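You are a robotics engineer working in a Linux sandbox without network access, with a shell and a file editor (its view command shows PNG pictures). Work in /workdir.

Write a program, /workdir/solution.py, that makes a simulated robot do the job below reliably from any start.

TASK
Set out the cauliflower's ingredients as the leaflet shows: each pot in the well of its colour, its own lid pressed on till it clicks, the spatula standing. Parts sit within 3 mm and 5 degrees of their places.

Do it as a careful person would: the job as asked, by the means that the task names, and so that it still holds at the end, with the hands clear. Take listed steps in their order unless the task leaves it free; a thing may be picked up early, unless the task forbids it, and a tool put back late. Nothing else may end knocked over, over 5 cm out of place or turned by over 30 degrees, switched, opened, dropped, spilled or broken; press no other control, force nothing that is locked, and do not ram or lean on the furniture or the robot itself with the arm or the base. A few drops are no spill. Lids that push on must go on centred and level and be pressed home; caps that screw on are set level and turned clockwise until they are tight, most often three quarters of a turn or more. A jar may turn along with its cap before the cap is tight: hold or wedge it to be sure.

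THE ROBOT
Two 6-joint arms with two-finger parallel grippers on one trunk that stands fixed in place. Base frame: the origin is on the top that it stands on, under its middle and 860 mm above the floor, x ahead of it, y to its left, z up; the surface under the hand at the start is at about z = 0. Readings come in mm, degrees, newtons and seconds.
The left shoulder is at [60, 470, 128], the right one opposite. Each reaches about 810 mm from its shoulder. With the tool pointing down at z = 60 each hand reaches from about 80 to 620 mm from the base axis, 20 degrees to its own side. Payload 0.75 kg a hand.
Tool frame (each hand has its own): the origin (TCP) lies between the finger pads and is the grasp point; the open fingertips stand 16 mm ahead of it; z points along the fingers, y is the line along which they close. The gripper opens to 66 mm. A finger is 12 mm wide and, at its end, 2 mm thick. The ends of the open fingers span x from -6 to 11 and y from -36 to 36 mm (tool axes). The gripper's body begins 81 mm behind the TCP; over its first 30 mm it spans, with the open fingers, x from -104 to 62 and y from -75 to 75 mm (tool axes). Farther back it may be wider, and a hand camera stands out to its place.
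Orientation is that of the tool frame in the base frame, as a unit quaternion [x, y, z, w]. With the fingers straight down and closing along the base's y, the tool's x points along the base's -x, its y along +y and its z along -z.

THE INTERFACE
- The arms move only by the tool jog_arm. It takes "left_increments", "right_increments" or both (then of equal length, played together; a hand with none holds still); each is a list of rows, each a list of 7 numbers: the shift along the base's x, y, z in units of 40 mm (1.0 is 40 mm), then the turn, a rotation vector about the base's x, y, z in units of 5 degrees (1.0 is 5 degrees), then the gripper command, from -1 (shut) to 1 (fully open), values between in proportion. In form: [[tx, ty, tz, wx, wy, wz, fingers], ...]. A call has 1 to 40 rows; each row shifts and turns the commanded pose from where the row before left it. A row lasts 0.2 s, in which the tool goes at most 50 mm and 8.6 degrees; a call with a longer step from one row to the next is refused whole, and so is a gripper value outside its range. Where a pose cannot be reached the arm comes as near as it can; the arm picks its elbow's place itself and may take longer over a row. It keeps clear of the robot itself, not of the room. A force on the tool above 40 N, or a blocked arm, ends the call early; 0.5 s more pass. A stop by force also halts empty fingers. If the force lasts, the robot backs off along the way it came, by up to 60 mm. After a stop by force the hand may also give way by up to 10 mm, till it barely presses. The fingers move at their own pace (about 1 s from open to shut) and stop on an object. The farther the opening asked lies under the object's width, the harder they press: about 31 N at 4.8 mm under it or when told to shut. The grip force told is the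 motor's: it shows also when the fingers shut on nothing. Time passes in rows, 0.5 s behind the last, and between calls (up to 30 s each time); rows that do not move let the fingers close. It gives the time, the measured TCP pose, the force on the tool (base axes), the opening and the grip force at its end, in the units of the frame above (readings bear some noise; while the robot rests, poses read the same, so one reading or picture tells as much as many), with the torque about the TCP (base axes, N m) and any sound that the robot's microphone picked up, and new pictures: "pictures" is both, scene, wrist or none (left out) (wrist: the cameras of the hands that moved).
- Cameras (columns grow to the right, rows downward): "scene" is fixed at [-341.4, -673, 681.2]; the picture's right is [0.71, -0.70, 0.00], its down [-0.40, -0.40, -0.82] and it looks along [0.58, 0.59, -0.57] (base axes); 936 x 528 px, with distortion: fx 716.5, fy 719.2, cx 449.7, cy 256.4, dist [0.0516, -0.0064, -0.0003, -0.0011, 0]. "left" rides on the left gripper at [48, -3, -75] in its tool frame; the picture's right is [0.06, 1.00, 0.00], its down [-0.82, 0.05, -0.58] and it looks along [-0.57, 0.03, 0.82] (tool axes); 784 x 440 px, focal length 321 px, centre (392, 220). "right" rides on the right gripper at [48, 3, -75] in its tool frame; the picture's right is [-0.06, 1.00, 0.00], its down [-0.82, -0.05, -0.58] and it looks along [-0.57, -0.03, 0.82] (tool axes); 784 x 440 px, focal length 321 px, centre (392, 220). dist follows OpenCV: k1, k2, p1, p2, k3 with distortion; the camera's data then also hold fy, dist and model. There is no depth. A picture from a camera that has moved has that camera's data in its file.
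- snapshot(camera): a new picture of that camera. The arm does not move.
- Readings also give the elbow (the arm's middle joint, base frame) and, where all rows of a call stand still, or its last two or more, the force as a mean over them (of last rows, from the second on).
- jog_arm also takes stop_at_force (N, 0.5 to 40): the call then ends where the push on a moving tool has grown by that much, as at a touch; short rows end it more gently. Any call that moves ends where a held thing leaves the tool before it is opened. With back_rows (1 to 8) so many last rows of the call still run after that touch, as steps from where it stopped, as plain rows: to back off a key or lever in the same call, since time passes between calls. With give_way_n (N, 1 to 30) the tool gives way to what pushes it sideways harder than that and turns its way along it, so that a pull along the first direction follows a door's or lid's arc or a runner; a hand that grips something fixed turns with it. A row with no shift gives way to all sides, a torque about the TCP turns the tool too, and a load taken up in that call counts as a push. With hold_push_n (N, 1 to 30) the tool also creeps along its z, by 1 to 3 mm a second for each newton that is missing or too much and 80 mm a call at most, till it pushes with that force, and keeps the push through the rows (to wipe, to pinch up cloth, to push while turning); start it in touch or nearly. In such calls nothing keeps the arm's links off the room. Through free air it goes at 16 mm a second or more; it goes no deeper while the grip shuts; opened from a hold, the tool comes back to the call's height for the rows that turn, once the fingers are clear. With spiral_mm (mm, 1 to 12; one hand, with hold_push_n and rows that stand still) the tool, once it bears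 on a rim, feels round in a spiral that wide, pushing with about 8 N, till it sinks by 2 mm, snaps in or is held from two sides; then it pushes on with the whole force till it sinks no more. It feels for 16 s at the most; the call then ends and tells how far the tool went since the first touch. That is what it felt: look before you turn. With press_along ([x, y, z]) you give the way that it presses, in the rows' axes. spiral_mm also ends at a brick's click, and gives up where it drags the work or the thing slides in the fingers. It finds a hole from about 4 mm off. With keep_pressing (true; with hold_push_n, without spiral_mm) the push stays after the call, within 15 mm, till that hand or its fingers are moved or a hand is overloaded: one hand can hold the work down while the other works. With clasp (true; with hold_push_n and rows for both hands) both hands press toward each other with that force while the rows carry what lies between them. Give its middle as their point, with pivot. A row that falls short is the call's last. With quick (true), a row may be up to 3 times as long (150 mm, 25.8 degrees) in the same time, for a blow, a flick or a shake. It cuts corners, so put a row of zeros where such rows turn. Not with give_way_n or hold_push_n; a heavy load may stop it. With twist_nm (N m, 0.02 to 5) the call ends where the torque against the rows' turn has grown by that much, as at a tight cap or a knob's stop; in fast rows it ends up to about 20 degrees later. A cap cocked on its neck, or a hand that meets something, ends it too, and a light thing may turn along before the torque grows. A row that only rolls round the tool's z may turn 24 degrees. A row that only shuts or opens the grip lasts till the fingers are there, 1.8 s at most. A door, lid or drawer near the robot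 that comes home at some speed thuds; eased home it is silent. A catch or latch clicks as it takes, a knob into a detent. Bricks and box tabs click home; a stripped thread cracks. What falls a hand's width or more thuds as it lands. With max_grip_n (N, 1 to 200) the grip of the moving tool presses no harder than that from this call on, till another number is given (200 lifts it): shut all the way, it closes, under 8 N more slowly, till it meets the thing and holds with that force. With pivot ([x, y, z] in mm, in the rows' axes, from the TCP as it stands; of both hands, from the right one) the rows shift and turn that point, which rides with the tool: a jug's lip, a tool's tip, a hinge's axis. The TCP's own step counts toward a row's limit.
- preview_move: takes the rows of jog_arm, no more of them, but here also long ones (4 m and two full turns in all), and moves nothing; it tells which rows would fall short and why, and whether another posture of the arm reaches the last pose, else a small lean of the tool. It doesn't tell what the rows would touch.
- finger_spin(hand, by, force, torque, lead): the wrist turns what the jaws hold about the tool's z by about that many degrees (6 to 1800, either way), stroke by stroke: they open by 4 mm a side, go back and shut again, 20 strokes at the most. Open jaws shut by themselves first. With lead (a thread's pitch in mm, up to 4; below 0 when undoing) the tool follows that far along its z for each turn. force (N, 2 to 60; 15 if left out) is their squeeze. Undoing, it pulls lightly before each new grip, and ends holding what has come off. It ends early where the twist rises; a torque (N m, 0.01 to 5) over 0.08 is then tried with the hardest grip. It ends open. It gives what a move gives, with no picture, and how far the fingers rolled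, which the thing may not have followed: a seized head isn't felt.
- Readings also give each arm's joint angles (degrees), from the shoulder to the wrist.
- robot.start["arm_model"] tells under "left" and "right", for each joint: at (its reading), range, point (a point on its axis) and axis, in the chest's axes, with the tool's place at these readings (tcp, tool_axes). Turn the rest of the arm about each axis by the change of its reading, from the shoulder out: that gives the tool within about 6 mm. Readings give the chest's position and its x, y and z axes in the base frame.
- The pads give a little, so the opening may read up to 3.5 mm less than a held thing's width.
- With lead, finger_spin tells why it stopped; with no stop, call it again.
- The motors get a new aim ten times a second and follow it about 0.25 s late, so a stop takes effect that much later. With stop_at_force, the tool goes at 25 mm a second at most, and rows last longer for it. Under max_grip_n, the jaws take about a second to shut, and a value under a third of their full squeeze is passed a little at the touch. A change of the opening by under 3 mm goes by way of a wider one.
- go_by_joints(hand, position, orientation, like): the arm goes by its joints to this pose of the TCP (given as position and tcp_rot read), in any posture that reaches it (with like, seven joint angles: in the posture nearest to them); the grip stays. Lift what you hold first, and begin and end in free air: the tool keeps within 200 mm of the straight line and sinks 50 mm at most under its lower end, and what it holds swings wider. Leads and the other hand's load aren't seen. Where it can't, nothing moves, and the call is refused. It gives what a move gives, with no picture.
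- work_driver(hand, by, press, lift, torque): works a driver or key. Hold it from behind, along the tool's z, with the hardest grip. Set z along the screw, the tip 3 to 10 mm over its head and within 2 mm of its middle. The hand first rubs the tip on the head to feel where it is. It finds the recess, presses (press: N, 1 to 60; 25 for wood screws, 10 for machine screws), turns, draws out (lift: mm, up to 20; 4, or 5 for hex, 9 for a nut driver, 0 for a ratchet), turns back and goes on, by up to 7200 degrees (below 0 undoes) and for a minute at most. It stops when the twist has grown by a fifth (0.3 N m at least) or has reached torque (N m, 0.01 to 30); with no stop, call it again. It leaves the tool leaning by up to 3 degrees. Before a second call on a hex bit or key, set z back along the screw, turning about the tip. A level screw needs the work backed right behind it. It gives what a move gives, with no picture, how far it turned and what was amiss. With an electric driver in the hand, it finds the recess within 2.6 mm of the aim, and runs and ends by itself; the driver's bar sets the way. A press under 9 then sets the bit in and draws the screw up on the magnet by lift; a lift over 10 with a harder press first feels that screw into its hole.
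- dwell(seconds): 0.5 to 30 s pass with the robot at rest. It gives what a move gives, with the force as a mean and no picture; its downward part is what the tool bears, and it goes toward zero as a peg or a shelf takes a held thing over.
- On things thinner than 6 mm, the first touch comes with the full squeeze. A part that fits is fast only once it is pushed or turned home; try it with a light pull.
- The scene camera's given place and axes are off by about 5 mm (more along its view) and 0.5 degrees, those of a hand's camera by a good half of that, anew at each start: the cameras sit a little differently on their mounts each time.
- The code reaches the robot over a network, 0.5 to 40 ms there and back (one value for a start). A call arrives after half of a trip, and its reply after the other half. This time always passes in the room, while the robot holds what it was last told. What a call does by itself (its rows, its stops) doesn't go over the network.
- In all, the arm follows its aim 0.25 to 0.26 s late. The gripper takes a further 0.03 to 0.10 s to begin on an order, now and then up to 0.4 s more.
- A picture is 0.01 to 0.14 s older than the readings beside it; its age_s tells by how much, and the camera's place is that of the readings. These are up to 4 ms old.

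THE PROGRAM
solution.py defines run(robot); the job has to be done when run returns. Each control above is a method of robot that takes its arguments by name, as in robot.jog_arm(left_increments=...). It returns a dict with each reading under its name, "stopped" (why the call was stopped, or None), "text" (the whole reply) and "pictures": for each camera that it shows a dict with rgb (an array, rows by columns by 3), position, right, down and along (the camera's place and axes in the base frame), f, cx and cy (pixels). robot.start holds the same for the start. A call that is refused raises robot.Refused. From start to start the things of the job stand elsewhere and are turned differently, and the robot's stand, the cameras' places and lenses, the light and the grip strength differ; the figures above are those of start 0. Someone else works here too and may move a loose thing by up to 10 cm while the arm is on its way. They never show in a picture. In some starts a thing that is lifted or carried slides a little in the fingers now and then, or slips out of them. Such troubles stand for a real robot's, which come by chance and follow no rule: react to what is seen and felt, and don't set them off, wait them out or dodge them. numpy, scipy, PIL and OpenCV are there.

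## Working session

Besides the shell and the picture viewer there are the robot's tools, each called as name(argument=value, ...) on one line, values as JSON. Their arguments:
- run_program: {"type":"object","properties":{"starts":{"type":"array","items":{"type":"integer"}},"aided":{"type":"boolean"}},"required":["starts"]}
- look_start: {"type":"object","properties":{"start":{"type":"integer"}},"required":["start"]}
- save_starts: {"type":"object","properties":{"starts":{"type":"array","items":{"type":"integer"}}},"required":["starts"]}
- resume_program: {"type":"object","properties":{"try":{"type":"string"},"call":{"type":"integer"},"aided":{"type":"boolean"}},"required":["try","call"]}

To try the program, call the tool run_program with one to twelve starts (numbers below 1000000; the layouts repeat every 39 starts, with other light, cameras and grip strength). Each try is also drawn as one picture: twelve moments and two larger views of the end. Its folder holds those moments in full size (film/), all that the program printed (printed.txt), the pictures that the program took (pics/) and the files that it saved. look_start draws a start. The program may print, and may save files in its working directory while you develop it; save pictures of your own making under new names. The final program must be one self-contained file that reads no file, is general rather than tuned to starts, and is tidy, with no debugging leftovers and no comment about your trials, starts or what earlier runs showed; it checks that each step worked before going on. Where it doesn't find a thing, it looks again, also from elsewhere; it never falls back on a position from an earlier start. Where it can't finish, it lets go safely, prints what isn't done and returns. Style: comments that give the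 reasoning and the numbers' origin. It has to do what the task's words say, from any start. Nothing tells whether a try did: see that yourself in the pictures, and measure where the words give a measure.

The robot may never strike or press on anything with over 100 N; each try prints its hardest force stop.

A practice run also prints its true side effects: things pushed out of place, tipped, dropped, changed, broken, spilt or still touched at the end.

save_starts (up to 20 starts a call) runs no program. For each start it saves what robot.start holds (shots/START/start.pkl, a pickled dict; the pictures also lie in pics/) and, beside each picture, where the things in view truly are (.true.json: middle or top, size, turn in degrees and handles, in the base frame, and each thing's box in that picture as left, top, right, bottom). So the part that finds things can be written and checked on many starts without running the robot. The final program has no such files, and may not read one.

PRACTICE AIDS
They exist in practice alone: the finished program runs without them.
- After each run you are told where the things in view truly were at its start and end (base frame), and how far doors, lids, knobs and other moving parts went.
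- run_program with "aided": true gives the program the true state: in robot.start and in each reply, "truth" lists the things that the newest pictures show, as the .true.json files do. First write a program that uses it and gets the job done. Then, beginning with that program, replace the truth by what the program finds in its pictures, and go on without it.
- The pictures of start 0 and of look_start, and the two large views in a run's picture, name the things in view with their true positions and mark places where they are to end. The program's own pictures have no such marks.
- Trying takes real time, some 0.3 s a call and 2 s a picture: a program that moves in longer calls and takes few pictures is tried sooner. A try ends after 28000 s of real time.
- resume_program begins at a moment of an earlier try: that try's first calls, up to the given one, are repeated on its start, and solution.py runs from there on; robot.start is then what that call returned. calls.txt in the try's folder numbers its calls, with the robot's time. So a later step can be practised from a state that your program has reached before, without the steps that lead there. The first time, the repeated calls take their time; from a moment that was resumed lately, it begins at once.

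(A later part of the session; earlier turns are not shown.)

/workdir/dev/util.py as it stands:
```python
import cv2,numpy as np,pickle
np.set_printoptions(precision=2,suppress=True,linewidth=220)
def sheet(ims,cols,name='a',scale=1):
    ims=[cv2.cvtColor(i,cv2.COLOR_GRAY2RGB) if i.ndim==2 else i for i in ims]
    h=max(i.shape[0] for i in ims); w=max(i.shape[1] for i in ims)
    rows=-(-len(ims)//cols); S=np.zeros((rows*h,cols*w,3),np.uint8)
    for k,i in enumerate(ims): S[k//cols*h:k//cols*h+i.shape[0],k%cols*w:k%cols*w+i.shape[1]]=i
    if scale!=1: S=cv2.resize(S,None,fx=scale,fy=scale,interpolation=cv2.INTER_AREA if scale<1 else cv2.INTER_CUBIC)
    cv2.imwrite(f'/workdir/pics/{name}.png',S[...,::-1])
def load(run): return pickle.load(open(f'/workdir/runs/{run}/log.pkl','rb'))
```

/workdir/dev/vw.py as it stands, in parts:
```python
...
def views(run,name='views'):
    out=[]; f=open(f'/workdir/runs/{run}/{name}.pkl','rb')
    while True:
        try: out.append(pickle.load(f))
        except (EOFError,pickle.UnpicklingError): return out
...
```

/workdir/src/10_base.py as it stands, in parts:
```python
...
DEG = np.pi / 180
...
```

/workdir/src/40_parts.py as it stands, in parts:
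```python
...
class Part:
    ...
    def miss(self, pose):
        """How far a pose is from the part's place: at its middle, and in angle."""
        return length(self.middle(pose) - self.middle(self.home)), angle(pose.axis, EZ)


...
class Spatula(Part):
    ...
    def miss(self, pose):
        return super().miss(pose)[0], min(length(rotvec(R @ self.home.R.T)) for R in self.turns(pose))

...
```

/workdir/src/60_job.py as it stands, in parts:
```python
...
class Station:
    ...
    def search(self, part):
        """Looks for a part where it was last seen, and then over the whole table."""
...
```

run_program(starts=[2,9,5,12,13], aided=true)

```text
start 2: the program ran to its end; ended at 606 s after 256 calls; force stops 0; side effects: none; picture: runs/013_start2/film.png
truly, at the start (base frame, mm): orange parmesan pot middle [45.0, 214.0, 20.0], turned 128.0 degrees; yellow butter pot middle [58.0, 299.0, 20.0], turned 119.0 degrees; teal oil pot middle [347.0, 374.0, 32.0], turned 80.0 degrees; purple garlic pot middle [290.0, 233.0, 32.0], turned 10.0 degrees; blue salt pot middle [164.0, 237.0, 32.0], turned 62.0 degrees; red pepper pot middle [376.0, 276.0, 20.0], turned -160.0 degrees; green herbs pot middle [285.0, 309.0, 32.0], turned 134.0 degrees; pink mini spatula middle [305.0, -370.0, 75.0], turned -90.0 degrees; orange parmesan lid middle [229.0, -203.0, 20.0], turned -88.0 degrees; yellow butter lid middle [274.0, -314.0, 20.0], turned -113.0 degrees; teal oil lid middle [81.0, -283.0, 16.0], turned 10.0 degrees; purple garlic lid middle [78.0, -139.0, 13.0], turned -118.0 degrees; blue salt lid middle [385.0, -357.0, 8.0], turned -133.0 degrees; red pepper lid middle [161.0, -367.0, 20.0], turned -154.0 degrees; green herbs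 lid middle [312.0, -229.0, 20.0], turned -145.0 degrees; ingredient leaflet middle [510.0, 0.0, 133.0], turned -90.0 degrees
truly, at the end (base frame, mm): orange parmesan pot middle [269.0, 111.0, 52.0], turned 156.0 degrees; yellow butter pot middle [268.0, 31.0, 52.0], turned 149.0 degrees; teal oil pot middle [269.0, -45.0, 52.0], turned 72.0 degrees; purple garlic pot middle [268.0, -116.0, 52.0], turned -20.0 degrees; blue salt pot middle [180.0, 76.0, 52.0], turned 55.0 degrees; red pepper pot middle [179.0, -4.0, 52.0], turned 146.0 degrees; green herbs pot middle [180.0, -74.0, 52.0], turned 104.0 degrees; pink mini spatula middle [174.0, -133.0, 95.0], turned -88.0 degrees; orange parmesan lid middle [269.0, 111.0, 74.0], turned -80.0 degrees; yellow butter lid middle [268.0, 31.0, 74.0], turned -16.0 degrees; teal oil lid middle [269.0, -45.0, 74.0], turned -111.0 degrees; purple garlic lid middle [268.0, -116.0, 74.0], turned -64.0 degrees; blue salt lid middle [180.0, 76.0, 74.0], turned -103.0 degrees; red pepper lid middle [179.0, -4.0, 74.0], turned -124.0 degrees; green herbs lid middle [180.0, -74.0, 74.0], turned -115.0 degrees; steel pot middle [335.0, 635.0, 139.0], turned -90.0 degrees
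truly, parts that move: hot plate dial turns from 0 (shut) to -240 (open) degrees: -0 at the start, -0 to -0 on the way, -0 at the end; dial turns from 0 (shut) to 355 (open) degrees: 0 at the start, 0 to 0 on the way, 0 at the end
Not done: []

start 9: the program ran to its end; ended at 923 s after 396 calls; force stops 1, the hardest at 47 N; side effects: lid pepper is still touched; picture: runs/013_start9/film.png
truly, at the start (base frame, mm): orange parmesan pot middle [466.0, 282.0, 27.0], turned 104.0 degrees; yellow butter pot middle [292.0, 268.0, 32.0], turned -139.0 degrees; teal oil pot middle [221.0, 200.0, 32.0], turned 106.0 degrees; purple garlic pot middle [419.0, 348.0, 32.0], turned -4.0 degrees; blue salt pot middle [465.0, 70.0, 27.0], turned 78.0 degrees; red pepper pot middle [471.0, 192.0, 24.0], turned -87.0 degrees; green herbs pot middle [143.0, 214.0, 20.0], turned 51.0 degrees; pink mini spatula middle [405.0, -370.0, 75.0], turned -90.0 degrees; orange parmesan lid middle [458.0, -93.0, 17.0], turned -1.0 degrees; yellow butter lid middle [488.0, -336.0, 8.0], turned 57.0 degrees; teal oil lid middle [196.0, -391.0, 20.0], turned -115.0 degrees; purple garlic lid middle [155.0, -198.0, 8.0], turned 170.0 degrees; blue salt lid middle [461.0, -228.0, 15.0], turned 19.0 degrees; red pepper lid middle [315.0, -329.0, 20.0], turned -109.0 degrees; green herbs lid middle [464.0, -409.0, 11.0], turned 32.0 degrees; walnut prep block middle [320.0, 0.0, 30.0], turned -90.0 degrees
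truly, at the end (base frame, mm): orange parmesan pot middle [367.0, 112.0, 52.0], turned 57.0 degrees; yellow butter pot middle [368.0, 33.0, 52.0], turned -153.0 degrees; teal oil pot middle [368.0, -44.0, 52.0], turned 113.0 degrees; purple garlic pot middle [368.0, -117.0, 52.0], turned -49.0 degrees; blue salt pot middle [280.0, 76.0, 52.0], turned 62.0 degrees; red pepper pot middle [144.0, 8.0, 37.0], turned 52.0 degrees; green herbs pot middle [280.0, -75.0, 52.0], turned 44.0 degrees; pink mini spatula middle [405.0, -370.0, 75.0], turned -90.0 degrees; orange parmesan lid middle [132.0, 21.0, 8.0], turned 111.0 degrees; yellow butter lid middle [368.0, 33.0, 74.0], turned 139.0 degrees; teal oil lid middle [368.0, -44.0, 74.0], turned -77.0 degrees; purple garlic lid middle [368.0, -117.0, 74.0], turned 148.0 degrees; blue salt lid middle [461.0, -228.0, 15.0], turned 18.0 degrees; red pepper lid middle [144.0, 9.0, 60.0], turned -57.0 degrees; green herbs lid middle [280.0, -75.0, 74.0], turned 160.0 degrees; walnut prep block middle [320.0, 0.0, 30.0], turned -90.0 degrees
truly, parts that move: hot plate dial turns from 0 (shut) to -240 (open) degrees: -0 at the start, -0 to -0 on the way, -0 at the end; dial turns from 0 (shut) to 355 (open) degrees: 0 at the start, 0 to 0 on the way, 0 at the end
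Stopped: the right arm was stopped: stopped in row 5 (right hand): the force on the tool passed its limit at 47 N (the readings are from after the stop); the commanded pose is now the measured one
Not done: ['orange lid', 'red lid', 'blue lid', 'pink spatula']

start 5: the program ran to its end; ended at 2239 s after 791 calls; force stops 0; side effects: none; picture: runs/013_start5/film.png
truly, at the start (base frame, mm): orange parmesan pot middle [211.0, 333.0, 32.0], turned -165.0 degrees; yellow butter pot middle [426.0, 235.0, 32.0], turned 103.0 degrees; teal oil pot middle [469.0, 320.0, 26.0], turned 142.0 degrees; purple garlic pot middle [280.0, 290.0, 32.0], turned 115.0 degrees; blue salt pot middle [139.0, 147.0, 20.0], turned -80.0 degrees; red pepper pot middle [332.0, 220.0, 32.0], turned 161.0 degrees; green herbs pot middle [156.0, 247.0, 20.0], turned -112.0 degrees; pink mini spatula middle [405.0, -420.0, 75.0], turned -90.0 degrees; orange parmesan lid middle [145.0, -314.0, 8.0], turned -78.0 degrees; yellow butter lid middle [365.0, -288.0, 20.0], turned 171.0 degrees; teal oil lid middle [345.0, -396.0, 20.0], turned -56.0 degrees; purple garlic lid middle [493.0, -427.0, 8.0], turned -27.0 degrees; blue salt lid middle [149.0, -197.0, 8.0], turned 2.0 degrees; red pepper lid middle [298.0, -315.0, 20.0], turned 69.0 degrees; green herbs lid middle [257.0, -416.0, 20.0], turned -26.0 degrees; walnut prep block middle [320.0, -50.0, 30.0], turned -90.0 degrees
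truly, at the end (base frame, mm): orange parmesan pot middle [368.0, 62.0, 52.0], turned -180.0 degrees; yellow butter pot middle [369.0, -17.0, 52.0], turned 65.0 degrees; teal oil pot middle [368.0, -94.0, 52.0], turned 61.0 degrees; purple garlic pot middle [369.0, -167.0, 52.0], turned 71.0 degrees; blue salt pot middle [280.0, 25.0, 52.0], turned -71.0 degrees; red pepper pot middle [280.0, -54.0, 52.0], turned 146.0 degrees; green herbs pot middle [287.0, -124.0, 60.0], turned 121.0 degrees; pink mini spatula middle [276.0, -183.0, 95.0], turned -88.0 degrees; orange parmesan lid middle [145.0, -314.0, 8.0], turned -78.0 degrees; yellow butter lid middle [369.0, -17.0, 74.0], turned -152.0 degrees; teal oil lid middle [368.0, -94.0, 74.0], turned -12.0 degrees; purple garlic lid middle [369.0, -167.0, 74.0], turned -5.0 degrees; blue salt lid middle [280.0, 25.0, 74.0], turned -5.0 degrees; red pepper lid middle [280.0, -54.0, 74.0], turned 107.0 degrees; green herbs lid middle [305.0, -119.0, 72.0], turned -74.0 degrees; steel pot middle [435.0, 585.0, 139.0], turned -90.0 degrees
truly, parts that move: hot plate dial turns from 0 (shut) to -240 (open) degrees: -0 at the start, -0 to -0 on the way, -0 at the end
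Not done: ['orange lid', 'green lid']

start 12: the program ran to its end; ended at 746 s after 338 calls; force stops 0; side effects: none; picture: runs/013_start12/film.png
truly, at the start (base frame, mm): orange parmesan pot middle [383.0, 230.0, 32.0], turned -23.0 degrees; yellow butter pot middle [472.0, 282.0, 25.0], turned 76.0 degrees; teal oil pot middle [347.0, 305.0, 32.0], turned 2.0 degrees; purple garlic pot middle [418.0, 354.0, 32.0], turned -175.0 degrees; blue salt pot middle [413.0, 152.0, 32.0], turned -23.0 degrees; red pepper pot middle [204.0, 174.0, 32.0], turned 13.0 degrees; green herbs pot middle [473.0, -4.0, 20.0], turned 70.0 degrees; pink mini spatula middle [405.0, -420.0, 75.0], turned -90.0 degrees; orange parmesan lid middle [232.0, -422.0, 20.0], turned -41.0 degrees; yellow butter lid middle [370.0, -262.0, 20.0], turned -132.0 degrees; teal oil lid middle [461.0, -428.0, 15.0], turned 86.0 degrees; purple garlic lid middle [446.0, -328.0, 20.0], turned -135.0 degrees; blue salt lid middle [140.0, -345.0, 8.0], turned 130.0 degrees; red pepper lid middle [152.0, -215.0, 8.0], turned -106.0 degrees; green herbs lid middle [462.0, -234.0, 13.0], turned -34.0 degrees; walnut prep block middle [320.0, -50.0, 30.0], turned -90.0 degrees
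truly, at the end (base frame, mm): orange parmesan pot middle [367.0, 62.0, 52.0], turned -23.0 degrees; yellow butter pot middle [368.0, -17.0, 52.0], turned 15.0 degrees; teal oil pot middle [369.0, -94.0, 52.0], turned -57.0 degrees; purple garlic pot middle [367.0, -167.0, 52.0], turned 164.0 degrees; blue salt pot middle [279.0, 24.0, 52.0], turned -38.0 degrees; red pepper pot middle [280.0, -53.0, 52.0], turned 20.0 degrees; green herbs pot middle [281.0, -125.0, 52.0], turned 84.0 degrees; pink mini spatula middle [274.0, -182.0, 95.0], turned -90.0 degrees; orange parmesan lid middle [232.0, -422.0, 20.0], turned -41.0 degrees; yellow butter lid middle [368.0, -17.0, 74.0], turned -117.0 degrees; teal oil lid middle [369.0, -94.0, 74.0], turned 129.0 degrees; purple garlic lid middle [367.0, -167.0, 74.0], turned -113.0 degrees; blue salt lid middle [279.0, 24.0, 74.0], turned 122.0 degrees; red pepper lid middle [280.0, -53.0, 74.0], turned -113.0 degrees; green herbs lid middle [281.0, -125.0, 74.0], turned 51.0 degrees; steel pot middle [435.0, 585.0, 139.0], turned -90.0 degrees
truly, parts that move: hot plate dial turns from 0 (shut) to -240 (open) degrees: -0 at the start, -0 to -0 on the way, -0 at the end; dial turns from 0 (shut) to 355 (open) degrees: 0 at the start, 0 to 0 on the way, 0 at the end
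Not done: ['orange lid']

start 13: the program ran to its end; ended at 1171 s after 533 calls; force stops 0; side effects: none; picture: runs/013_start13/film.png
truly, at the start (base frame, mm): orange parmesan pot middle [159.0, 296.0, 20.0], turned -172.0 degrees; yellow butter pot middle [374.0, 333.0, 32.0], turned 154.0 degrees; teal oil pot middle [153.0, 211.0, 20.0], turned 156.0 degrees; purple garlic pot middle [471.0, 320.0, 20.0], turned -109.0 degrees; blue salt pot middle [297.0, 384.0, 32.0], turned -36.0 degrees; red pepper pot middle [204.0, 419.0, 32.0], turned -111.0 degrees; green herbs pot middle [386.0, 437.0, 32.0], turned 100.0 degrees; pink mini spatula middle [405.0, -320.0, 75.0], turned -90.0 degrees; orange parmesan lid middle [233.0, -334.0, 20.0], turned 38.0 degrees; yellow butter lid middle [478.0, -212.0, 8.0], turned 35.0 degrees; teal oil lid middle [149.0, -262.0, 8.0], turned 40.0 degrees; purple garlic lid middle [245.0, -163.0, 20.0], turned -142.0 degrees; blue salt lid middle [481.0, -300.0, 8.0], turned 45.0 degrees; red pepper lid middle [379.0, -248.0, 20.0], turned -5.0 degrees; green herbs lid middle [476.0, -118.0, 8.0], turned -180.0 degrees; walnut prep block middle [320.0, 50.0, 30.0], turned -90.0 degrees
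truly, at the end (base frame, mm): orange parmesan pot middle [339.0, 288.0, 32.0], turned 123.0 degrees; yellow butter pot middle [367.0, 81.0, 52.0], turned -127.0 degrees; teal oil pot middle [368.0, 7.0, 52.0], turned -175.0 degrees; purple garlic pot middle [367.0, -65.0, 52.0], turned -147.0 degrees; blue salt pot middle [280.0, 125.0, 52.0], turned -72.0 degrees; red pepper pot middle [279.0, 46.0, 52.0], turned -149.0 degrees; green herbs pot middle [280.0, -26.0, 52.0], turned 17.0 degrees; pink mini spatula middle [274.0, -82.0, 95.0], turned -87.0 degrees; orange parmesan lid middle [131.0, -86.0, 8.0], turned 83.0 degrees; yellow butter lid middle [367.0, 81.0, 74.0], turned -176.0 degrees; teal oil lid middle [368.0, 7.0, 74.0], turned 33.0 degrees; purple garlic lid middle [367.0, -65.0, 74.0], turned -150.0 degrees; blue salt lid middle [280.0, 125.0, 74.0], turned -15.0 degrees; red pepper lid middle [279.0, 46.0, 74.0], turned 77.0 degrees; green herbs lid middle [280.0, -26.0, 74.0], turned -142.0 degrees; small mixing bowl middle [425.0, -485.0, 39.0], turned -90.0 degrees
truly, parts that move: dial turns from 0 (shut) to 355 (open) degrees: 0 at the start, 0 to 0 on the way, 0 at the end; hot plate dial turns from 0 (shut) to -240 (open) degrees: -0 at the start, -0 to -0 on the way, -0 at the end
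Not done: ['orange lid']
```

```bash
cd /workdir
for s in 2 9 5 12 13; do echo == $s; grep -E "TROUBLE|BLOCK|stopped|pop|end real|thud|heard: [^s]" runs/013_start$s/notes.txt | cut -c1-130 | head -16; done
```

```text
== 2
[256 606s] end real 1168 cpu 35
== 9
[223 529s] TROUBLE the orange lid is no longer where it was
[239 572s] TROUBLE the orange lid is no longer where it was
[251 603s] TROUBLE the orange lid cannot be made out
[264 637s] TROUBLE the orange lid cannot be made out
[278 673s] TROUBLE the orange lid is no longer where it was
[298 736s] TROUBLE the orange lid cannot be made out
[311 771s] TROUBLE the orange lid cannot be made out
[340 840s] >> ['heard: pop']
[391 914s] TROUBLE the red lid does not go in
[396 923s] >> ['heard: pop', 'stopped in row 5 (right hand): the force on the tool passed its limit at 47 N (the reading']
[396 923s] end real 1795 cpu 70
== 5
[119 317s] TROUBLE the green pot is no longer where it was
[219 553s] TROUBLE the fingers did not get down round the orange lid
[227 567s] TROUBLE the fingers did not get down round the orange lid
[235 581s] TROUBLE the fingers did not get down round the orange lid
[243 595s] TROUBLE the fingers did not get down round the orange lid
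[251 609s] TROUBLE the fingers did not get down round the orange lid
[259 624s] TROUBLE the fingers did not get down round the orange lid
[267 637s] TROUBLE the fingers did not get down round the orange lid
[275 652s] TROUBLE the fingers did not get down round the orange lid
[290 680s] >> ['heard: pop']
[344 758s] TROUBLE the green lid does not go in
[410 877s] TROUBLE the green lid does not go in
[490 1186s] TROUBLE the green lid cannot be made out
[546 1394s] TROUBLE the green lid cannot be made out
[593 1568s] TROUBLE the green lid cannot be made out
[676 1882s] TROUBLE the green lid cannot be made out
== 12
[207 502s] TROUBLE the fingers did not get down round the orange lid
[215 514s] TROUBLE the fingers did not get down round the orange lid
[223 527s] TROUBLE the fingers did not get down round the orange lid
[231 540s] TROUBLE the fingers did not get down round the orange lid
[239 553s] TROUBLE the fingers did not get down round the orange lid
[247 566s] TROUBLE the fingers did not get down round the orange lid
[255 578s] TROUBLE the fingers did not get down round the orange lid
[263 591s] TROUBLE the fingers did not get down round the orange lid
[338 746s] end real 1374 cpu 45
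== 13
[48 136s] >> ['stopped in row 11 (left hand): the held thing left the tool; the commanded pose is now the']
[48 136s] TROUBLE the left arm was stopped: stopped in row 11 (left hand): the held thing left the tool; the commanded pose is now
[201 495s] >> ['stopped in row 6 (right hand): the held thing left the tool; the commanded pose is now the']
[201 495s] TROUBLE the right arm was stopped: stopped in row 6 (right hand): the held thing left the tool; the commanded pose is n
[263 587s] TROUBLE the yellow lid does not go in
[289 649s] >> ['heard: pop']
[292 652s] >> ['heard: pop']
[350 733s] TROUBLE the yellow lid does not go in
[364 761s] >> ['heard: pop']
[387 801s] >> ['heard: pop']
[410 854s] TROUBLE the orange lid is no longer where it was
[419 882s] TROUBLE the orange lid is no longer where it was
[428 910s] TROUBLE the orange lid is no longer where it was
[437 938s] TROUBLE the orange lid is no longer where it was
[446 967s] TROUBLE the orange lid is no longer where it was
[455 996s] TROUBLE the orange lid is no longer where it was
```

```bash
cd /workdir && cat > dev/stats.py <<'EOF'
import sys,re,glob,numpy as np
np.set_printoptions(precision=2,suppress=True,linewidth=200)
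S={k:[] for k in ('settle','grasp','probe','check')}; rounds=[]
for f in [x for p in sys.argv[1:] for x in sorted(glob.glob(f'/workdir/runs/{p}*/notes.txt'))]:
    part=None
    for l in open(f):
        V=[np.array(v.split(),float) for v in re.findall(r'\[([-\d. e]+)\]',l.split(']',1)[1])] if ']' in l and 'Traceback' not in l else []
        if ' plan ' in l: part=l.split()[4]
        if 'settle' in l: S['settle'].append(V[0])
        if 'at grasp' in l: S['grasp'].append(V[0])
        if re.search(r'lower (9|0) 2N',l) and into: S['probe'].append(np.r_[V[0],part=='lid'])
        if ' plan ' in l: into=l.strip().endswith('True')
for k in ('settle','grasp'):
    a=np.array(S[k]); print(k,len(a),'median',np.median(a,0),'sd',1.48*np.median(abs(a-np.median(a,0)),0),'p95',np.percentile(abs(a),95,axis=0))
a=np.array(S['probe'])
for lid,e in ((0,16),(1,6)):
    b=a[a[:,3]==lid]; ok=b[:,2]<e-2.5; print('lid' if lid else 'pot',len(b),'in',ok.sum(),'z',np.percentile(b[ok,2],[5,50,95]),'missed',b[~ok,:3].round(1).tolist()[:12])
EOF
python3 dev/stats.py 013; cat > dev/mv4.py <<'EOF'
from vw import *
M=[m for p in sys.argv[1:] for r in sorted(glob.glob(f'/workdir/runs/{p}*')) for m in views(r.split('/')[-1],'moves') if m['free'] and m['rest']>0]
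for j in range(6):
    m=[x for x in M if x['run'][j]>.6*DEG]
    lag=np.array([(x['cmd']-x['q'])[j] for x in m])/DEG; d=np.array([x['drag'][j] for x in m]); L=np.array([x['levers'][j] for x in m]); h=np.array([x['held'] for x in m]); miss=np.array([(x['goal']-x['q'])[j] for x in m])/DEG; long=np.array([x['rest']>1 for x in m])
    A=np.c_[np.ones(len(d)),d,L,L*d,h]; w=np.ones(len(d))
    for _ in range(5):
        c=np.linalg.lstsq(A*w[:,None],lag*w,rcond=None)[0]; r=lag-A@c; w=1/np.sqrt(1+(r/.3)**2)
    print(j,len(m),'1,d,L,Ld,held',c,'res',round(1.48*np.median(abs(r)),2),'miss long',np.median(miss[long]*d[long]).round(2),round(1.48*np.median(abs(miss[long])),2),'short',np.median((miss*d)[~long]).round(2),round(1.48*np.median(abs(miss[~long])),2))
EOF
python3 dev/mv4.py 013
```

```text
settle 398 median [0.06 0.3  0.12] sd [1.05 1.24 1.74] p95 [2.2  3.23 5.78]
grasp 118 median [-0.24 -0.39  0.04] sd [0.96 1.05 1.02] p95 [ 2.43  1.75 18.57]
pot 40 in 40 z [2.25 5.91 7.76] missed []
lid 65 in 50 z [-0.5  -0.02  1.52] missed [[3.6, 0.4, 13.6], [1.2, -0.6, 14.0], [7.1, -5.1, 11.6], [2.3, -1.4, 13.7], [2.4, -0.5, 14.8], [1.6, -2.0, 10.4], [-2.0, 4.1, 11.2], [0.8, 0.8, 10.3], [0.9, -5.0, 7.6], [0.3, -0.2, 11.3], [-5.2, -4.8, 6.8], [0.2, 2.4, 14.9]]
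0 912 1,d,L,Ld,held [ 0.    0.22  0.    0.   -0.06] res 0.2 miss long -0.03 0.22 short 0.03 0.2
1 1095 1,d,L,Ld,held [-0.07  0.09 -0.87  0.54 -0.07] res 0.24 miss long 0.0 0.23 short -0.03 0.21
2 1358 1,d,L,Ld,held [-2.2   3.2   1.61 -2.81  0.17] res 0.36 miss long -0.01 0.33 short 0.04 0.31
3 589 1,d,L,Ld,held [ 0.01  0.14  0.    0.   -0.01] res 0.17 miss long 0.0 0.18 short -0.02 0.27
4 1335 1,d,L,Ld,held [ 0.01  0.12  0.    0.   -0.1 ] res 0.31 miss long -0.02 0.26 short 0.04 0.27
5 971 1,d,L,Ld,held [0.05 0.27 0.   0.   0.06] res 0.26 miss long -0.03 0.25 short 0.01 0.33
```

```bash
cd /workdir && n() { awk -v a=$2 -v b=$3 '{c=substr($1,2)+0} c>=a && c<=b' runs/$1/notes.txt | cut -c1-${4:-150}; }; n 013_start9 330 350; echo; n 013_start5 281 300; echo; n 013_start12 199 208; echo; n 013_start13 196 222
```

```text
[330 820s] locate red lid 0.74 4 [ -4.87 -328.89 19.58] [-0. -0. 1.]
[330 820s] plan red lid right 0.00 [ -1.64 -327.55 34.08] [ 0. 0. -1.] [-38.25 -0.97 88.5 ] [-0. -0. -1.] True
[331 822s] hover red lid 0.86 [ 0.02 0.04 -0.09] [-0. -0. 1.]
[332 824s] settle [1.48 0.61 0.19]
[333 825s] at grasp [ 0.07 -1.16 -0.33] [ 0.1 -0.21 0.01]
[334 827s] gripped 33.50 32.50 [-0.88 1.04 0.79]
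[335 833s] hold 0.83 [4.06 0.23 4.75] moved [ 0.15 0.24 -0.97] 0.64 33.50
[336 835s] settle [ 0.07 -0.9 0.92]
[337 836s] settle [-1.27 -0.86 1.07]
[338 838s] settle [ 0.63 -0.23 5.24]
[339 840s] >> ['heard: snap']
[339 840s] lower 0 2N [-0.37 -1.02 0.59] [ 0.12 -0.12] [-0.5 -0.8 4.5]
[340 840s] >> ['heard: pop']
[340 840s] lower 0 6N [-0.49 -0.7 0.34] [ 0.19 -0.21] [0. 1.5 8.6]
[342 843s] >> ['heard: snap']
[343 844s] check red lid 0.71 0.61 1.69 [-0.33 -0.19 0.13] [0.99 1.37]
[344 846s] locate red lid 0.74 1 [-40.71 -5.36 75.74] [0.02 0.04 1. ]
[344 846s] plan red lid right 0.00 [-39.14 -1.55 90.07] [-0.02 -0.04 -1. ] [-38.25 -0.97 88.5 ] [-0. -0. -1.] True
[345 849s] hover red lid 0.73 [ 0.29 0.76 -1.47] [0.01 0.02 1. ]
[346 851s] settle [0.52 1.11 0.01]
[347 852s] at grasp [ 0.99 -0.54 1.1 ] [-0.15 -0.03 -0.03]
[348 854s] gripped 33.20 32.60 [-0.29 0.01 -0.17]
[349 856s] hold 0.80 [3.55 0.26 6.69] moved [-0.04 0.26 0.01] 0.90 33.20
[350 857s] settle [2.04 1.83 5.91]

[281 663s] hover green lid 0.90 [ 0.13 -0.11 -0.22] [-0. -0. 1.]
[282 665s] settle [ 0.6 0.22 -0.81]
[283 666s] at grasp [-0.38 0.03 -0.61] [ 0.15 -0.03 -0.14]
[284 668s] gripped 33.50 33.30 [0.54 0.95 1.28]
[285 674s] hold 0.85 [2.72 0.17 4.89] moved [ 0.08 0.19 -0.33] 0.69 33.50
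[286 675s] settle [0.24 0.08 0.71]
[287 677s] lower 0 2N [-0.12 -0.12 0.36] [ 0.07 -0.04] [-0.5 0.4 4.9]
[288 678s] lower 0 6N [-0.08 -0.03 0.14] [ 0.03 -0.1 ] [ 0.1 0. 13.4]
[289 678s] >> ['heard: snap']
[289 678s] lower 0 10N [-0.23 -0.11 -0.03] [ 0.06 -0.07] [ 0.2 0.9 18.2]
[290 680s] >> ['heard: pop']
[291 681s] >> ['heard: snap']
[292 682s] check green lid 0.79 1.39 1.74 [-1.21 0.53 -0.11] [0.94 1.47]
[293 684s] locate green lid 0.80 1 [-41.36 -74.75 74.05] [0.01 0.02 1. ]
[293 684s] plan green lid right 0.00 [-39.87 -71.23 88.47] [-0.01 -0.02 -1. ] [-38.25 -71.97 88.5 ] [-0. -0. -1.] True
[294 686s] hover green lid 0.77 [ 0.1 0.14 -0.27] [0.02 0.02 1. ]
[295 688s] settle [-0.21 2.45 -0.01]
[296 690s] settle [ 0.3 1.02 -0.6 ]
[297 691s] at grasp [-0.63 -1.14 -0.14] [0.12 0.09 0.01]
[298 693s] gripped 33.20 32.90 [-0.96 1.52 0.66]
[299 695s] hold 0.80 [2.27 0.18 5.46] moved [-0.2 0.18 -0.36] 0.76 33.20
[300 697s] settle [2.35 6.09 5.78]

[199 483s] lower 0 6N [ 0.56 0.39 -0.47] [-0.09 0.11] [ 0.4 1.2 14.8]
[202 487s] check yellow lid 0.83 0.80 1.25 [-0.07 0.81 -0.42] [0.59 1.1 ]
[203 492s] locate orange lid 0.57 3 [ -87.39 -372.02 19.87] [-0. 0. 1.]
[204 496s] locate orange lid 0.66 4 [ -87.61 -371.93 20.15] [-0. -0. 1.]
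[204 496s] plan orange lid right 16.00 [ -87.37 -371.7 35.19] [ 0.19 0.19 -0.96] [ 48.17 112.29 89.04] [ 0.14 0.24 -0.96] True
[205 499s] hover orange lid 0.90 [-0.24 -0.55 0.56] [-0. -0. 1.]
[206 501s] settle [0.75 0.14 0.42]
[207 502s] >> ['right hand out of reach, approached as far as the arm can: row 1 (row 1: the arm would mee']
[207 502s] at grasp [-2.43 -1.52 19.02] [-0.01 -0.05 -0. ]
[207 502s] TROUBLE the fingers did not get down round the orange lid

[196 489s] lower 0 2N [0.21 0.71 2.39] [-0.16 -0.16] [-1. -2.1 7.5]
[197 490s] lower 0 6N [0.33 0.81 2.13] [-0.22 -0.17] [-0.6 -1.6 13. ]
[198 491s] lower 0 10N [0.35 1.1 1.81] [-0.29 -0.29] [-0.2 -0.9 19.9]
[199 492s] lower 0 15N [0.39 0.87 1.11] [-0.22 -0.25] [ 0.3 2. 22.6]
[200 493s] >> ['heard: snap']
[201 495s] >> ['stopped in row 6 (right hand): the held thing left the tool; the commanded pose is now the']
[201 495s] TROUBLE the right arm was stopped: stopped in row 6 (right hand): the held thing left the tool; the commanded pose is now the measured one
[207 509s] found yellow lid 0.77 [48.33 31.72 74.02] [-0.01 0.01 1. ]
[208 511s] locate yellow lid 0.76 2 [48.29 31.89 74.16] [0. 0. 1.]
[208 511s] plan yellow lid left 0.00 [50.77 29.46 88.67] [-0. -0. -1.] [50.47 29.53 88.5 ] [-0. 0. -1.] True
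[209 513s] hover yellow lid 0.64 [ 0.23 0.04 -0.1 ] [0. 0. 1.]
[210 515s] settle [2.56 0.6 2.35]
[211 516s] settle [0.81 2.91 0.58]
[212 518s] settle [ 1.56 -0.59 3.24]
[213 519s] at grasp [-1.35 2.1 -2.05] [-0.4 0.02 -0.08]
[215 522s] at grasp [-0.82 0.68 -2.4 ] [-0.39 0.02 -0.05]
[216 523s] gripped 43.40 27.70 [ 0.3 -1.16 3.05]
[217 525s] hold 0.79 [3.48 0.03 4.93] moved [0.27 0.07 0.02] 0.18 43.40
[218 527s] settle [-0.01 7.5 5.69]
[219 528s] settle [-0.27 -0.56 3.04]
[220 530s] settle [ 0.88 -0.54 4.26]
[221 531s] lower 0 2N [ 0.48 -1.54 -0.04] [-0.3 -0. ] [ 0.3 -0.4 7.9]
[222 532s] lower 0 6N [ 0.47 -1.52 -0.14] [-0.38 0.09] [ 1.9 -1. 13.8]
```

```bash
cd /workdir && cat > dev/mv.py <<'EOF'
from vw import *
run,a,b=sys.argv[1],int(sys.argv[2]),int(sys.argv[3])
np.set_printoptions(formatter={'float':lambda x:'%5.2f'%x})
for m in views(run,'moves'):
    if a<=m['call']<=b:
        print('%3d r%2d'%(m['call'],m['rows']),'F' if m['free'] else ' ',(m['q'][1:3]/DEG).astype(int),'run',(m['run']*m['drag'])[[0,1,2,4]]/DEG,'lag',(m['cmd']-m['q'])[[0,1,2,4]]/DEG,'miss',(m['goal']-m['q'])/DEG)
EOF
python3 dev/mv.py 013_start9 331 340 | cut -c1-170; python3 dev/mv.py 013_start2 26 75 | cut -c1-170; python3 dev/stats.py 013_start2; grep -m1 "out of reach" runs/013_start12/*.txt | cut -c1-300; grep -c "out of reach" runs/013*/notes.txt
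```

```text
331 r 5 F [ -4 124] run [ 0.27  8.65  4.17 -7.47] lag [ 0.01 -0.38  0.23 -0.13] miss [-0.24 -0.19  0.09  0.21  0.18 -0.49]
332 r 5 F [ -1 127] run [-0.87  2.75  2.61 -5.30] lag [-0.40 -0.42  0.40 -0.19] miss [-0.05 -0.13  0.20 -0.12  0.09  0.14]
333 r 3   [  1 128] run [-0.05  2.33  1.75 -3.92] lag [-0.13 -0.56  0.48 -0.46] miss [ 0.24 -0.19  0.16 -0.02 -0.20  0.24]
335 r26 F [36 59] run [35.75 43.55  1.90 -2.13] lag [ 0.15 -1.14  0.65 -0.78] miss [-0.09 -0.46  0.42  0.10 -0.52  0.31]
336 r 4 F [35 62] run [-0.49 -0.45  2.95 -3.66] lag [-0.34 -2.44  0.69 -0.63] miss [ 0.05 -0.04  0.25  0.13 -0.27 -0.19]
337 r 4 F [35 63] run [-0.49 -0.25  1.97 -1.73] lag [-0.28 -1.98  0.01 -0.18] miss [ 0.08  0.44 -0.56  0.04  0.23 -0.09]
338 r 4 F [35 62] run [-0.49 -0.25  1.97 -1.73] lag [-0.27 -2.16  0.85 -0.93] miss [ 0.06  0.26  0.56 -0.07 -0.56 -0.19]
339 r 5   [35 64] run [-0.00  0.94  2.05 -2.22] lag [-0.22 -0.28  0.31 -0.30] miss [ 0.08  0.64 -0.25 -0.15  0.18 -0.08]
340 r 1   [35 64] run [-0.00  0.63  0.38 -0.00] lag [-0.20  0.34  0.68 -0.20] miss [ 0.09  1.25  0.11 -0.22  0.28 -0.08]
 26 r17 F [-22  92] run [-67.60 -26.13 14.68  5.68] lag [-0.35 -0.90  0.18 -0.15] miss [-0.21 -0.26  0.37  0.09 -0.21  0.16]
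 27 r11 F [ -6 119] run [32.47 15.56 27.79 -43.12] lag [ 0.18 -0.23 -0.23  0.09] miss [-0.08 -0.12  0.22 -0.18  0.20  0.04]
 28 r 5 F [-10 129] run [ 0.56  2.18 10.68 -22.27] lag [ 0.21 -0.21 -0.25 -0.26] miss [-0.01 -0.10  0.07  0.01 -0.18  0.21]
 29 r 5 F [ -6 131] run [ 0.94  3.74  1.59 -5.56] lag [ 0.54 -0.16 -0.18 -0.06] miss [ 0.33  0.02  0.08 -0.19  0.05  0.34]
 30 r 3   [ -3 132] run [ 0.32  3.06  1.08 -3.98] lag [ 0.42 -0.12 -0.17 -0.10] miss [ 0.04  0.06  0.04 -0.20 -0.00  0.16]
 32 r29 F [48 38] run [24.30 69.55 -94.64 23.22] lag [ 0.25 -0.27 -1.83  0.54] miss [-0.13  0.33 -0.94  0.00  0.44  0.24]
 33 r 4 F [50 38] run [ 0.45 -1.00  3.43 -2.43] lag [ 0.30 -2.90  0.62 -0.93] miss [-0.01 -0.74  1.10  0.04 -0.87 -0.21]
 34 r 4   [49 42] run [ 0.00  0.38  3.45 -2.98] lag [ 0.31 -0.36 -0.23  0.25] miss [ 0.00  0.23 -0.25  0.05  0.48  0.35]
 35 r 3   [49 42] run [ 0.00  0.56  1.65 -1.63] lag [ 0.31 -0.16  0.52 -0.36] miss [ 0.01  0.43  0.50  0.06 -0.12 -0.09]
 38 r 4 F [47 40] run [ 0.00 -2.14 -2.34  4.76] lag [-0.01 -2.24 -1.00  0.08] miss [-0.05  0.27  0.16  0.39 -0.04  0.03]
 39 r21 F [-15 121] run [-47.51 -63.37 83.45  6.27] lag [-0.33 -1.16  0.18 -0.09] miss [-0.11 -0.32  0.11 -0.01 -0.21 -0.18]
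 40 r17 F [ -4 121] run [-4.17 11.50  5.68 -11.64] lag [-0.35 -0.30 -0.02 -0.08] miss [-0.08 -0.09 -0.17  0.09  0.17  0.12]
 41 r 5 F [ -1 123] run [ 0.83  2.45  2.43 -4.96] lag [ 0.34 -0.35  0.15 -0.30] miss [ 0.07 -0.09  0.08  0.12 -0.08  0.27]
 42 r 3   [  0 125] run [ 0.07  2.08  1.79 -3.96] lag [ 0.38 -0.18 -0.07  0.09] miss [ 0.07  0.13 -0.20  0.12  0.33 -0.24]
 44 r34 F [45 43] run [49.35 -1.29  9.30 -8.02] lag [ 0.22 -2.37  0.09 -0.48] miss [-0.09  0.17  0.03  0.06 -0.25  0.06]
 45 r 4 F [45 45] run [ 0.46 -0.71  2.85 -2.03] lag [ 0.25 -2.28 -0.28 -0.29] miss [-0.01  0.17 -0.35  0.07  0.00 -0.20]
 46 r 4 F [46 44] run [ 0.46 -0.71  2.85 -2.14] lag [ 0.54 -2.71  0.55 -0.97] miss [ 0.28 -0.34  0.65 -0.04 -0.68  0.10]
 47 r 4 F [45 46] run [ 0.46 -0.71  2.85 -2.14] lag [ 0.43 -2.06 -0.75  0.15] miss [ 0.03  0.48 -0.97  0.05  0.57  0.10]
 48 r 4   [46 47] run [ 0.03  0.94  1.09 -1.43] lag [ 0.36 -0.33 -0.56  0.07] miss [-0.06  0.24 -0.30  0.14  0.38 -0.20]
 49 r 3   [46 48] run [ 0.03  0.55  1.47 -1.57] lag [ 0.34 -0.33  0.45 -0.59] miss [-0.07  0.25  0.71  0.13 -0.28 -0.30]
 52 r 4 F [46 40] run [ 0.00 -0.17 -6.68  6.64] lag [ 0.10 -2.22 -0.43 -0.42] miss [ 0.02  0.09  0.78  0.30 -0.47  0.07]
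 53 r16 F [-38 147] run [21.53  0.88 108.35 -2.71] lag [ 0.92  0.07 -0.33 -0.53] miss [ 0.51  0.00 -0.24 -0.06 -0.19  0.56]
 54 r 5 F [-50 133] run [ 0.07 -11.94 -13.72 25.23] lag [ 0.72 -0.02 -1.00 -0.25] miss [ 0.05 -0.04 -0.14  0.11 -0.19  0.12]
 55 r19 F [-35 112] run [-30.37 14.81 -21.41 16.86] lag [ 0.37 -0.23 -0.94 -0.23] miss [ 0.53 -0.26 -0.03  0.37 -0.13  0.65]
 56 r 9 F [-36 145] run [40.75  2.75 33.09 -44.20] lag [ 0.64  0.65 -0.54 -0.40] miss [-0.13  0.74 -0.30 -0.02  0.01 -0.09]
 57 r14 F [-29 145] run [-8.51  7.83  4.80 -9.70] lag [ 0.07  0.25 -0.05 -0.55] miss [-0.01  0.01  0.32  0.02 -0.14  0.61]
 58 r 6 F [-25 149] run [ 1.48  3.51  3.72 -7.06] lag [ 0.94  0.05  0.11 -0.71] miss [ 0.23 -0.19  0.30 -0.00 -0.27  0.59]
 59 r 3   [-22 151] run [ 0.23  3.07  2.49 -5.71] lag [ 0.85 -0.11  0.26 -0.80] miss [ 0.03 -0.24  0.28 -0.01 -0.31  0.20]
 61 r28 F [27 74] run [-25.87 62.05  4.95 -6.18] lag [-0.12 -0.29 -0.38 -0.16] miss [-0.24  0.03 -0.29  0.05  0.33 -0.31]
 62 r 4 F [28 75] run [ 0.53  0.69  1.61 -1.67] lag [ 0.30 -0.34 -0.29 -0.30] miss [-0.47 -0.03 -0.06  0.05  0.13 -0.33]
 63 r 5 F [29 75] run [ 0.53  0.00  1.61 -1.59] lag [ 0.60 -0.76  0.46 -0.78] miss [ 0.06 -0.44  0.72 -0.04 -0.38  0.17]
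 64 r 4 F [28 75] run [ 0.53 -0.44  1.61 -1.59] lag [ 0.46 -2.15  0.04 -0.35] miss [-0.11 -0.24 -0.06 -0.03  0.13 -0.03]
 65 r 4   [29 77] run [ 0.00  0.65  1.30 -1.65] lag [ 0.32 -0.43  0.07 -0.20] miss [-0.20 -0.05 -0.01  0.13  0.25 -0.23]
 66 r 3   [30 77] run [ 0.00  0.68  0.99 -1.43] lag [ 0.35 -0.26  0.86 -1.02] miss [-0.17  0.12  0.79  0.14 -0.57 -0.23]
 69 r 4 F [28 73] run [ 0.00 -1.65 -3.62  5.22] lag [ 0.22 -1.78 -0.94 -0.23] miss [ 0.02  0.25 -0.13  0.11 -0.09 -0.01]
 70 r13 F [-19 134] run [27.92  0.98 62.40 -2.47] lag [ 0.14 -0.26  0.27 -0.49] miss [-0.38 -0.34  0.20  0.13 -0.03 -0.29]
 71 r 5 F [-32 124] run [-0.51 -13.38 -9.23 22.44] lag [-0.30 -0.59 -0.35 -0.58] miss [-0.12 -0.20  0.50  0.12 -0.42 -0.03]
 72 r15 F [ 4 76] run [-12.98 36.90 -47.31 16.24] lag [-0.02 -0.83 -0.11 -0.64] miss [ 0.22 -0.48  0.48 -0.06 -0.39 -0.07]
 73 r 9 F [-17 132] run [19.29  1.09 55.75 -40.09] lag [ 0.92  0.09  0.21 -0.82] miss [ 0.58  0.49 -0.15 -0.03 -0.29  0.32]
 74 r13 F [-11 132] run [-4.89  6.84  4.00 -7.53] lag [ 0.01 -0.12  0.03 -0.33] miss [ 0.03  0.07 -0.27  0.25  0.26  0.34]
 75 r 5 F [ -9 134] run [ 1.00  2.96  2.53 -5.57] lag [ 0.76  0.09 -0.11 -0.51] miss [ 0.12  0.25 -0.29 -0.16  0.02  0.33]
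settle 55 median [-0.04  0.4  -0.12] sd [0.92 1.11 1.35] p95 [1.72 2.62 2.33]
grasp 16 median [-0.35  0.08  0.1 ] sd [1.01 0.67 0.68] p95 [1.79 1.02 1.23]
pot 9 in 9 z [3.14 6.27 9.22] missed []
lid 7 in 7 z [-0.12  0.26  0.64] missed []
runs/013_start12/notes.txt:[207 502s] >> ['right hand out of reach, approached as far as the arm can: row 1 (row 1: the arm would mee']
runs/013_start12/notes.txt:8
runs/013_start13/notes.txt:0
runs/013_start2/notes.txt:0
runs/013_start5/notes.txt:8
runs/013_start9/notes.txt:0
```

```bash
cd /workdir; ls; wc -l src/*.py dev/*.py; cat build.sh
```

```text
__pycache__
build.sh
dev
pics
runs
shots
solution.py
src
start0
tab.py
   136 src/10_base.py
   241 src/20_vision.py
   327 src/30_arm.py
   331 src/40_parts.py
   246 src/50_plan.py
   448 src/60_job.py
     9 src/90_run.py
    13 dev/a1.py
    16 dev/a2.py
    19 dev/a3.py
    77 dev/a4.py
    25 dev/a5.py
    41 dev/a6.py
    30 dev/a7.py
    53 dev/a8.py
    33 dev/base0.py
    34 dev/dbg.py
    25 dev/e1.py
    31 dev/e2.py
    20 dev/e3.py
    24 dev/e4.py
    28 dev/e5.py
     4 dev/ed.py
    11 dev/jumps.py
    26 dev/kin.py
     6 dev/mv.py
     9 dev/mv2.py
    14 dev/mv3.py
     9 dev/mv4.py
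    17 dev/stats.py
    27 dev/t1.py
    10 dev/t10.py
    29 dev/t11.py
    39 dev/t2.py
    25 dev/t3.py
    14 dev/t4.py
    13 dev/t5.py
    16 dev/t6.py
    14 dev/t7.py
    14 dev/t8.py
    16 dev/t9.py
    10 dev/util.py
    44 dev/vw.py
  2574 total
#!/bin/bash
# build.sh: development build; build.sh final: strips the lines marked #dbg
cd /workdir
if [ "$1" = final ]; then cat src/*.py | grep -v '#dbg$' > solution.py; else cat src/*.py dev/dbg.py > solution.py; fi
python3 -m py_compile solution.py && wc -l solution.py
```

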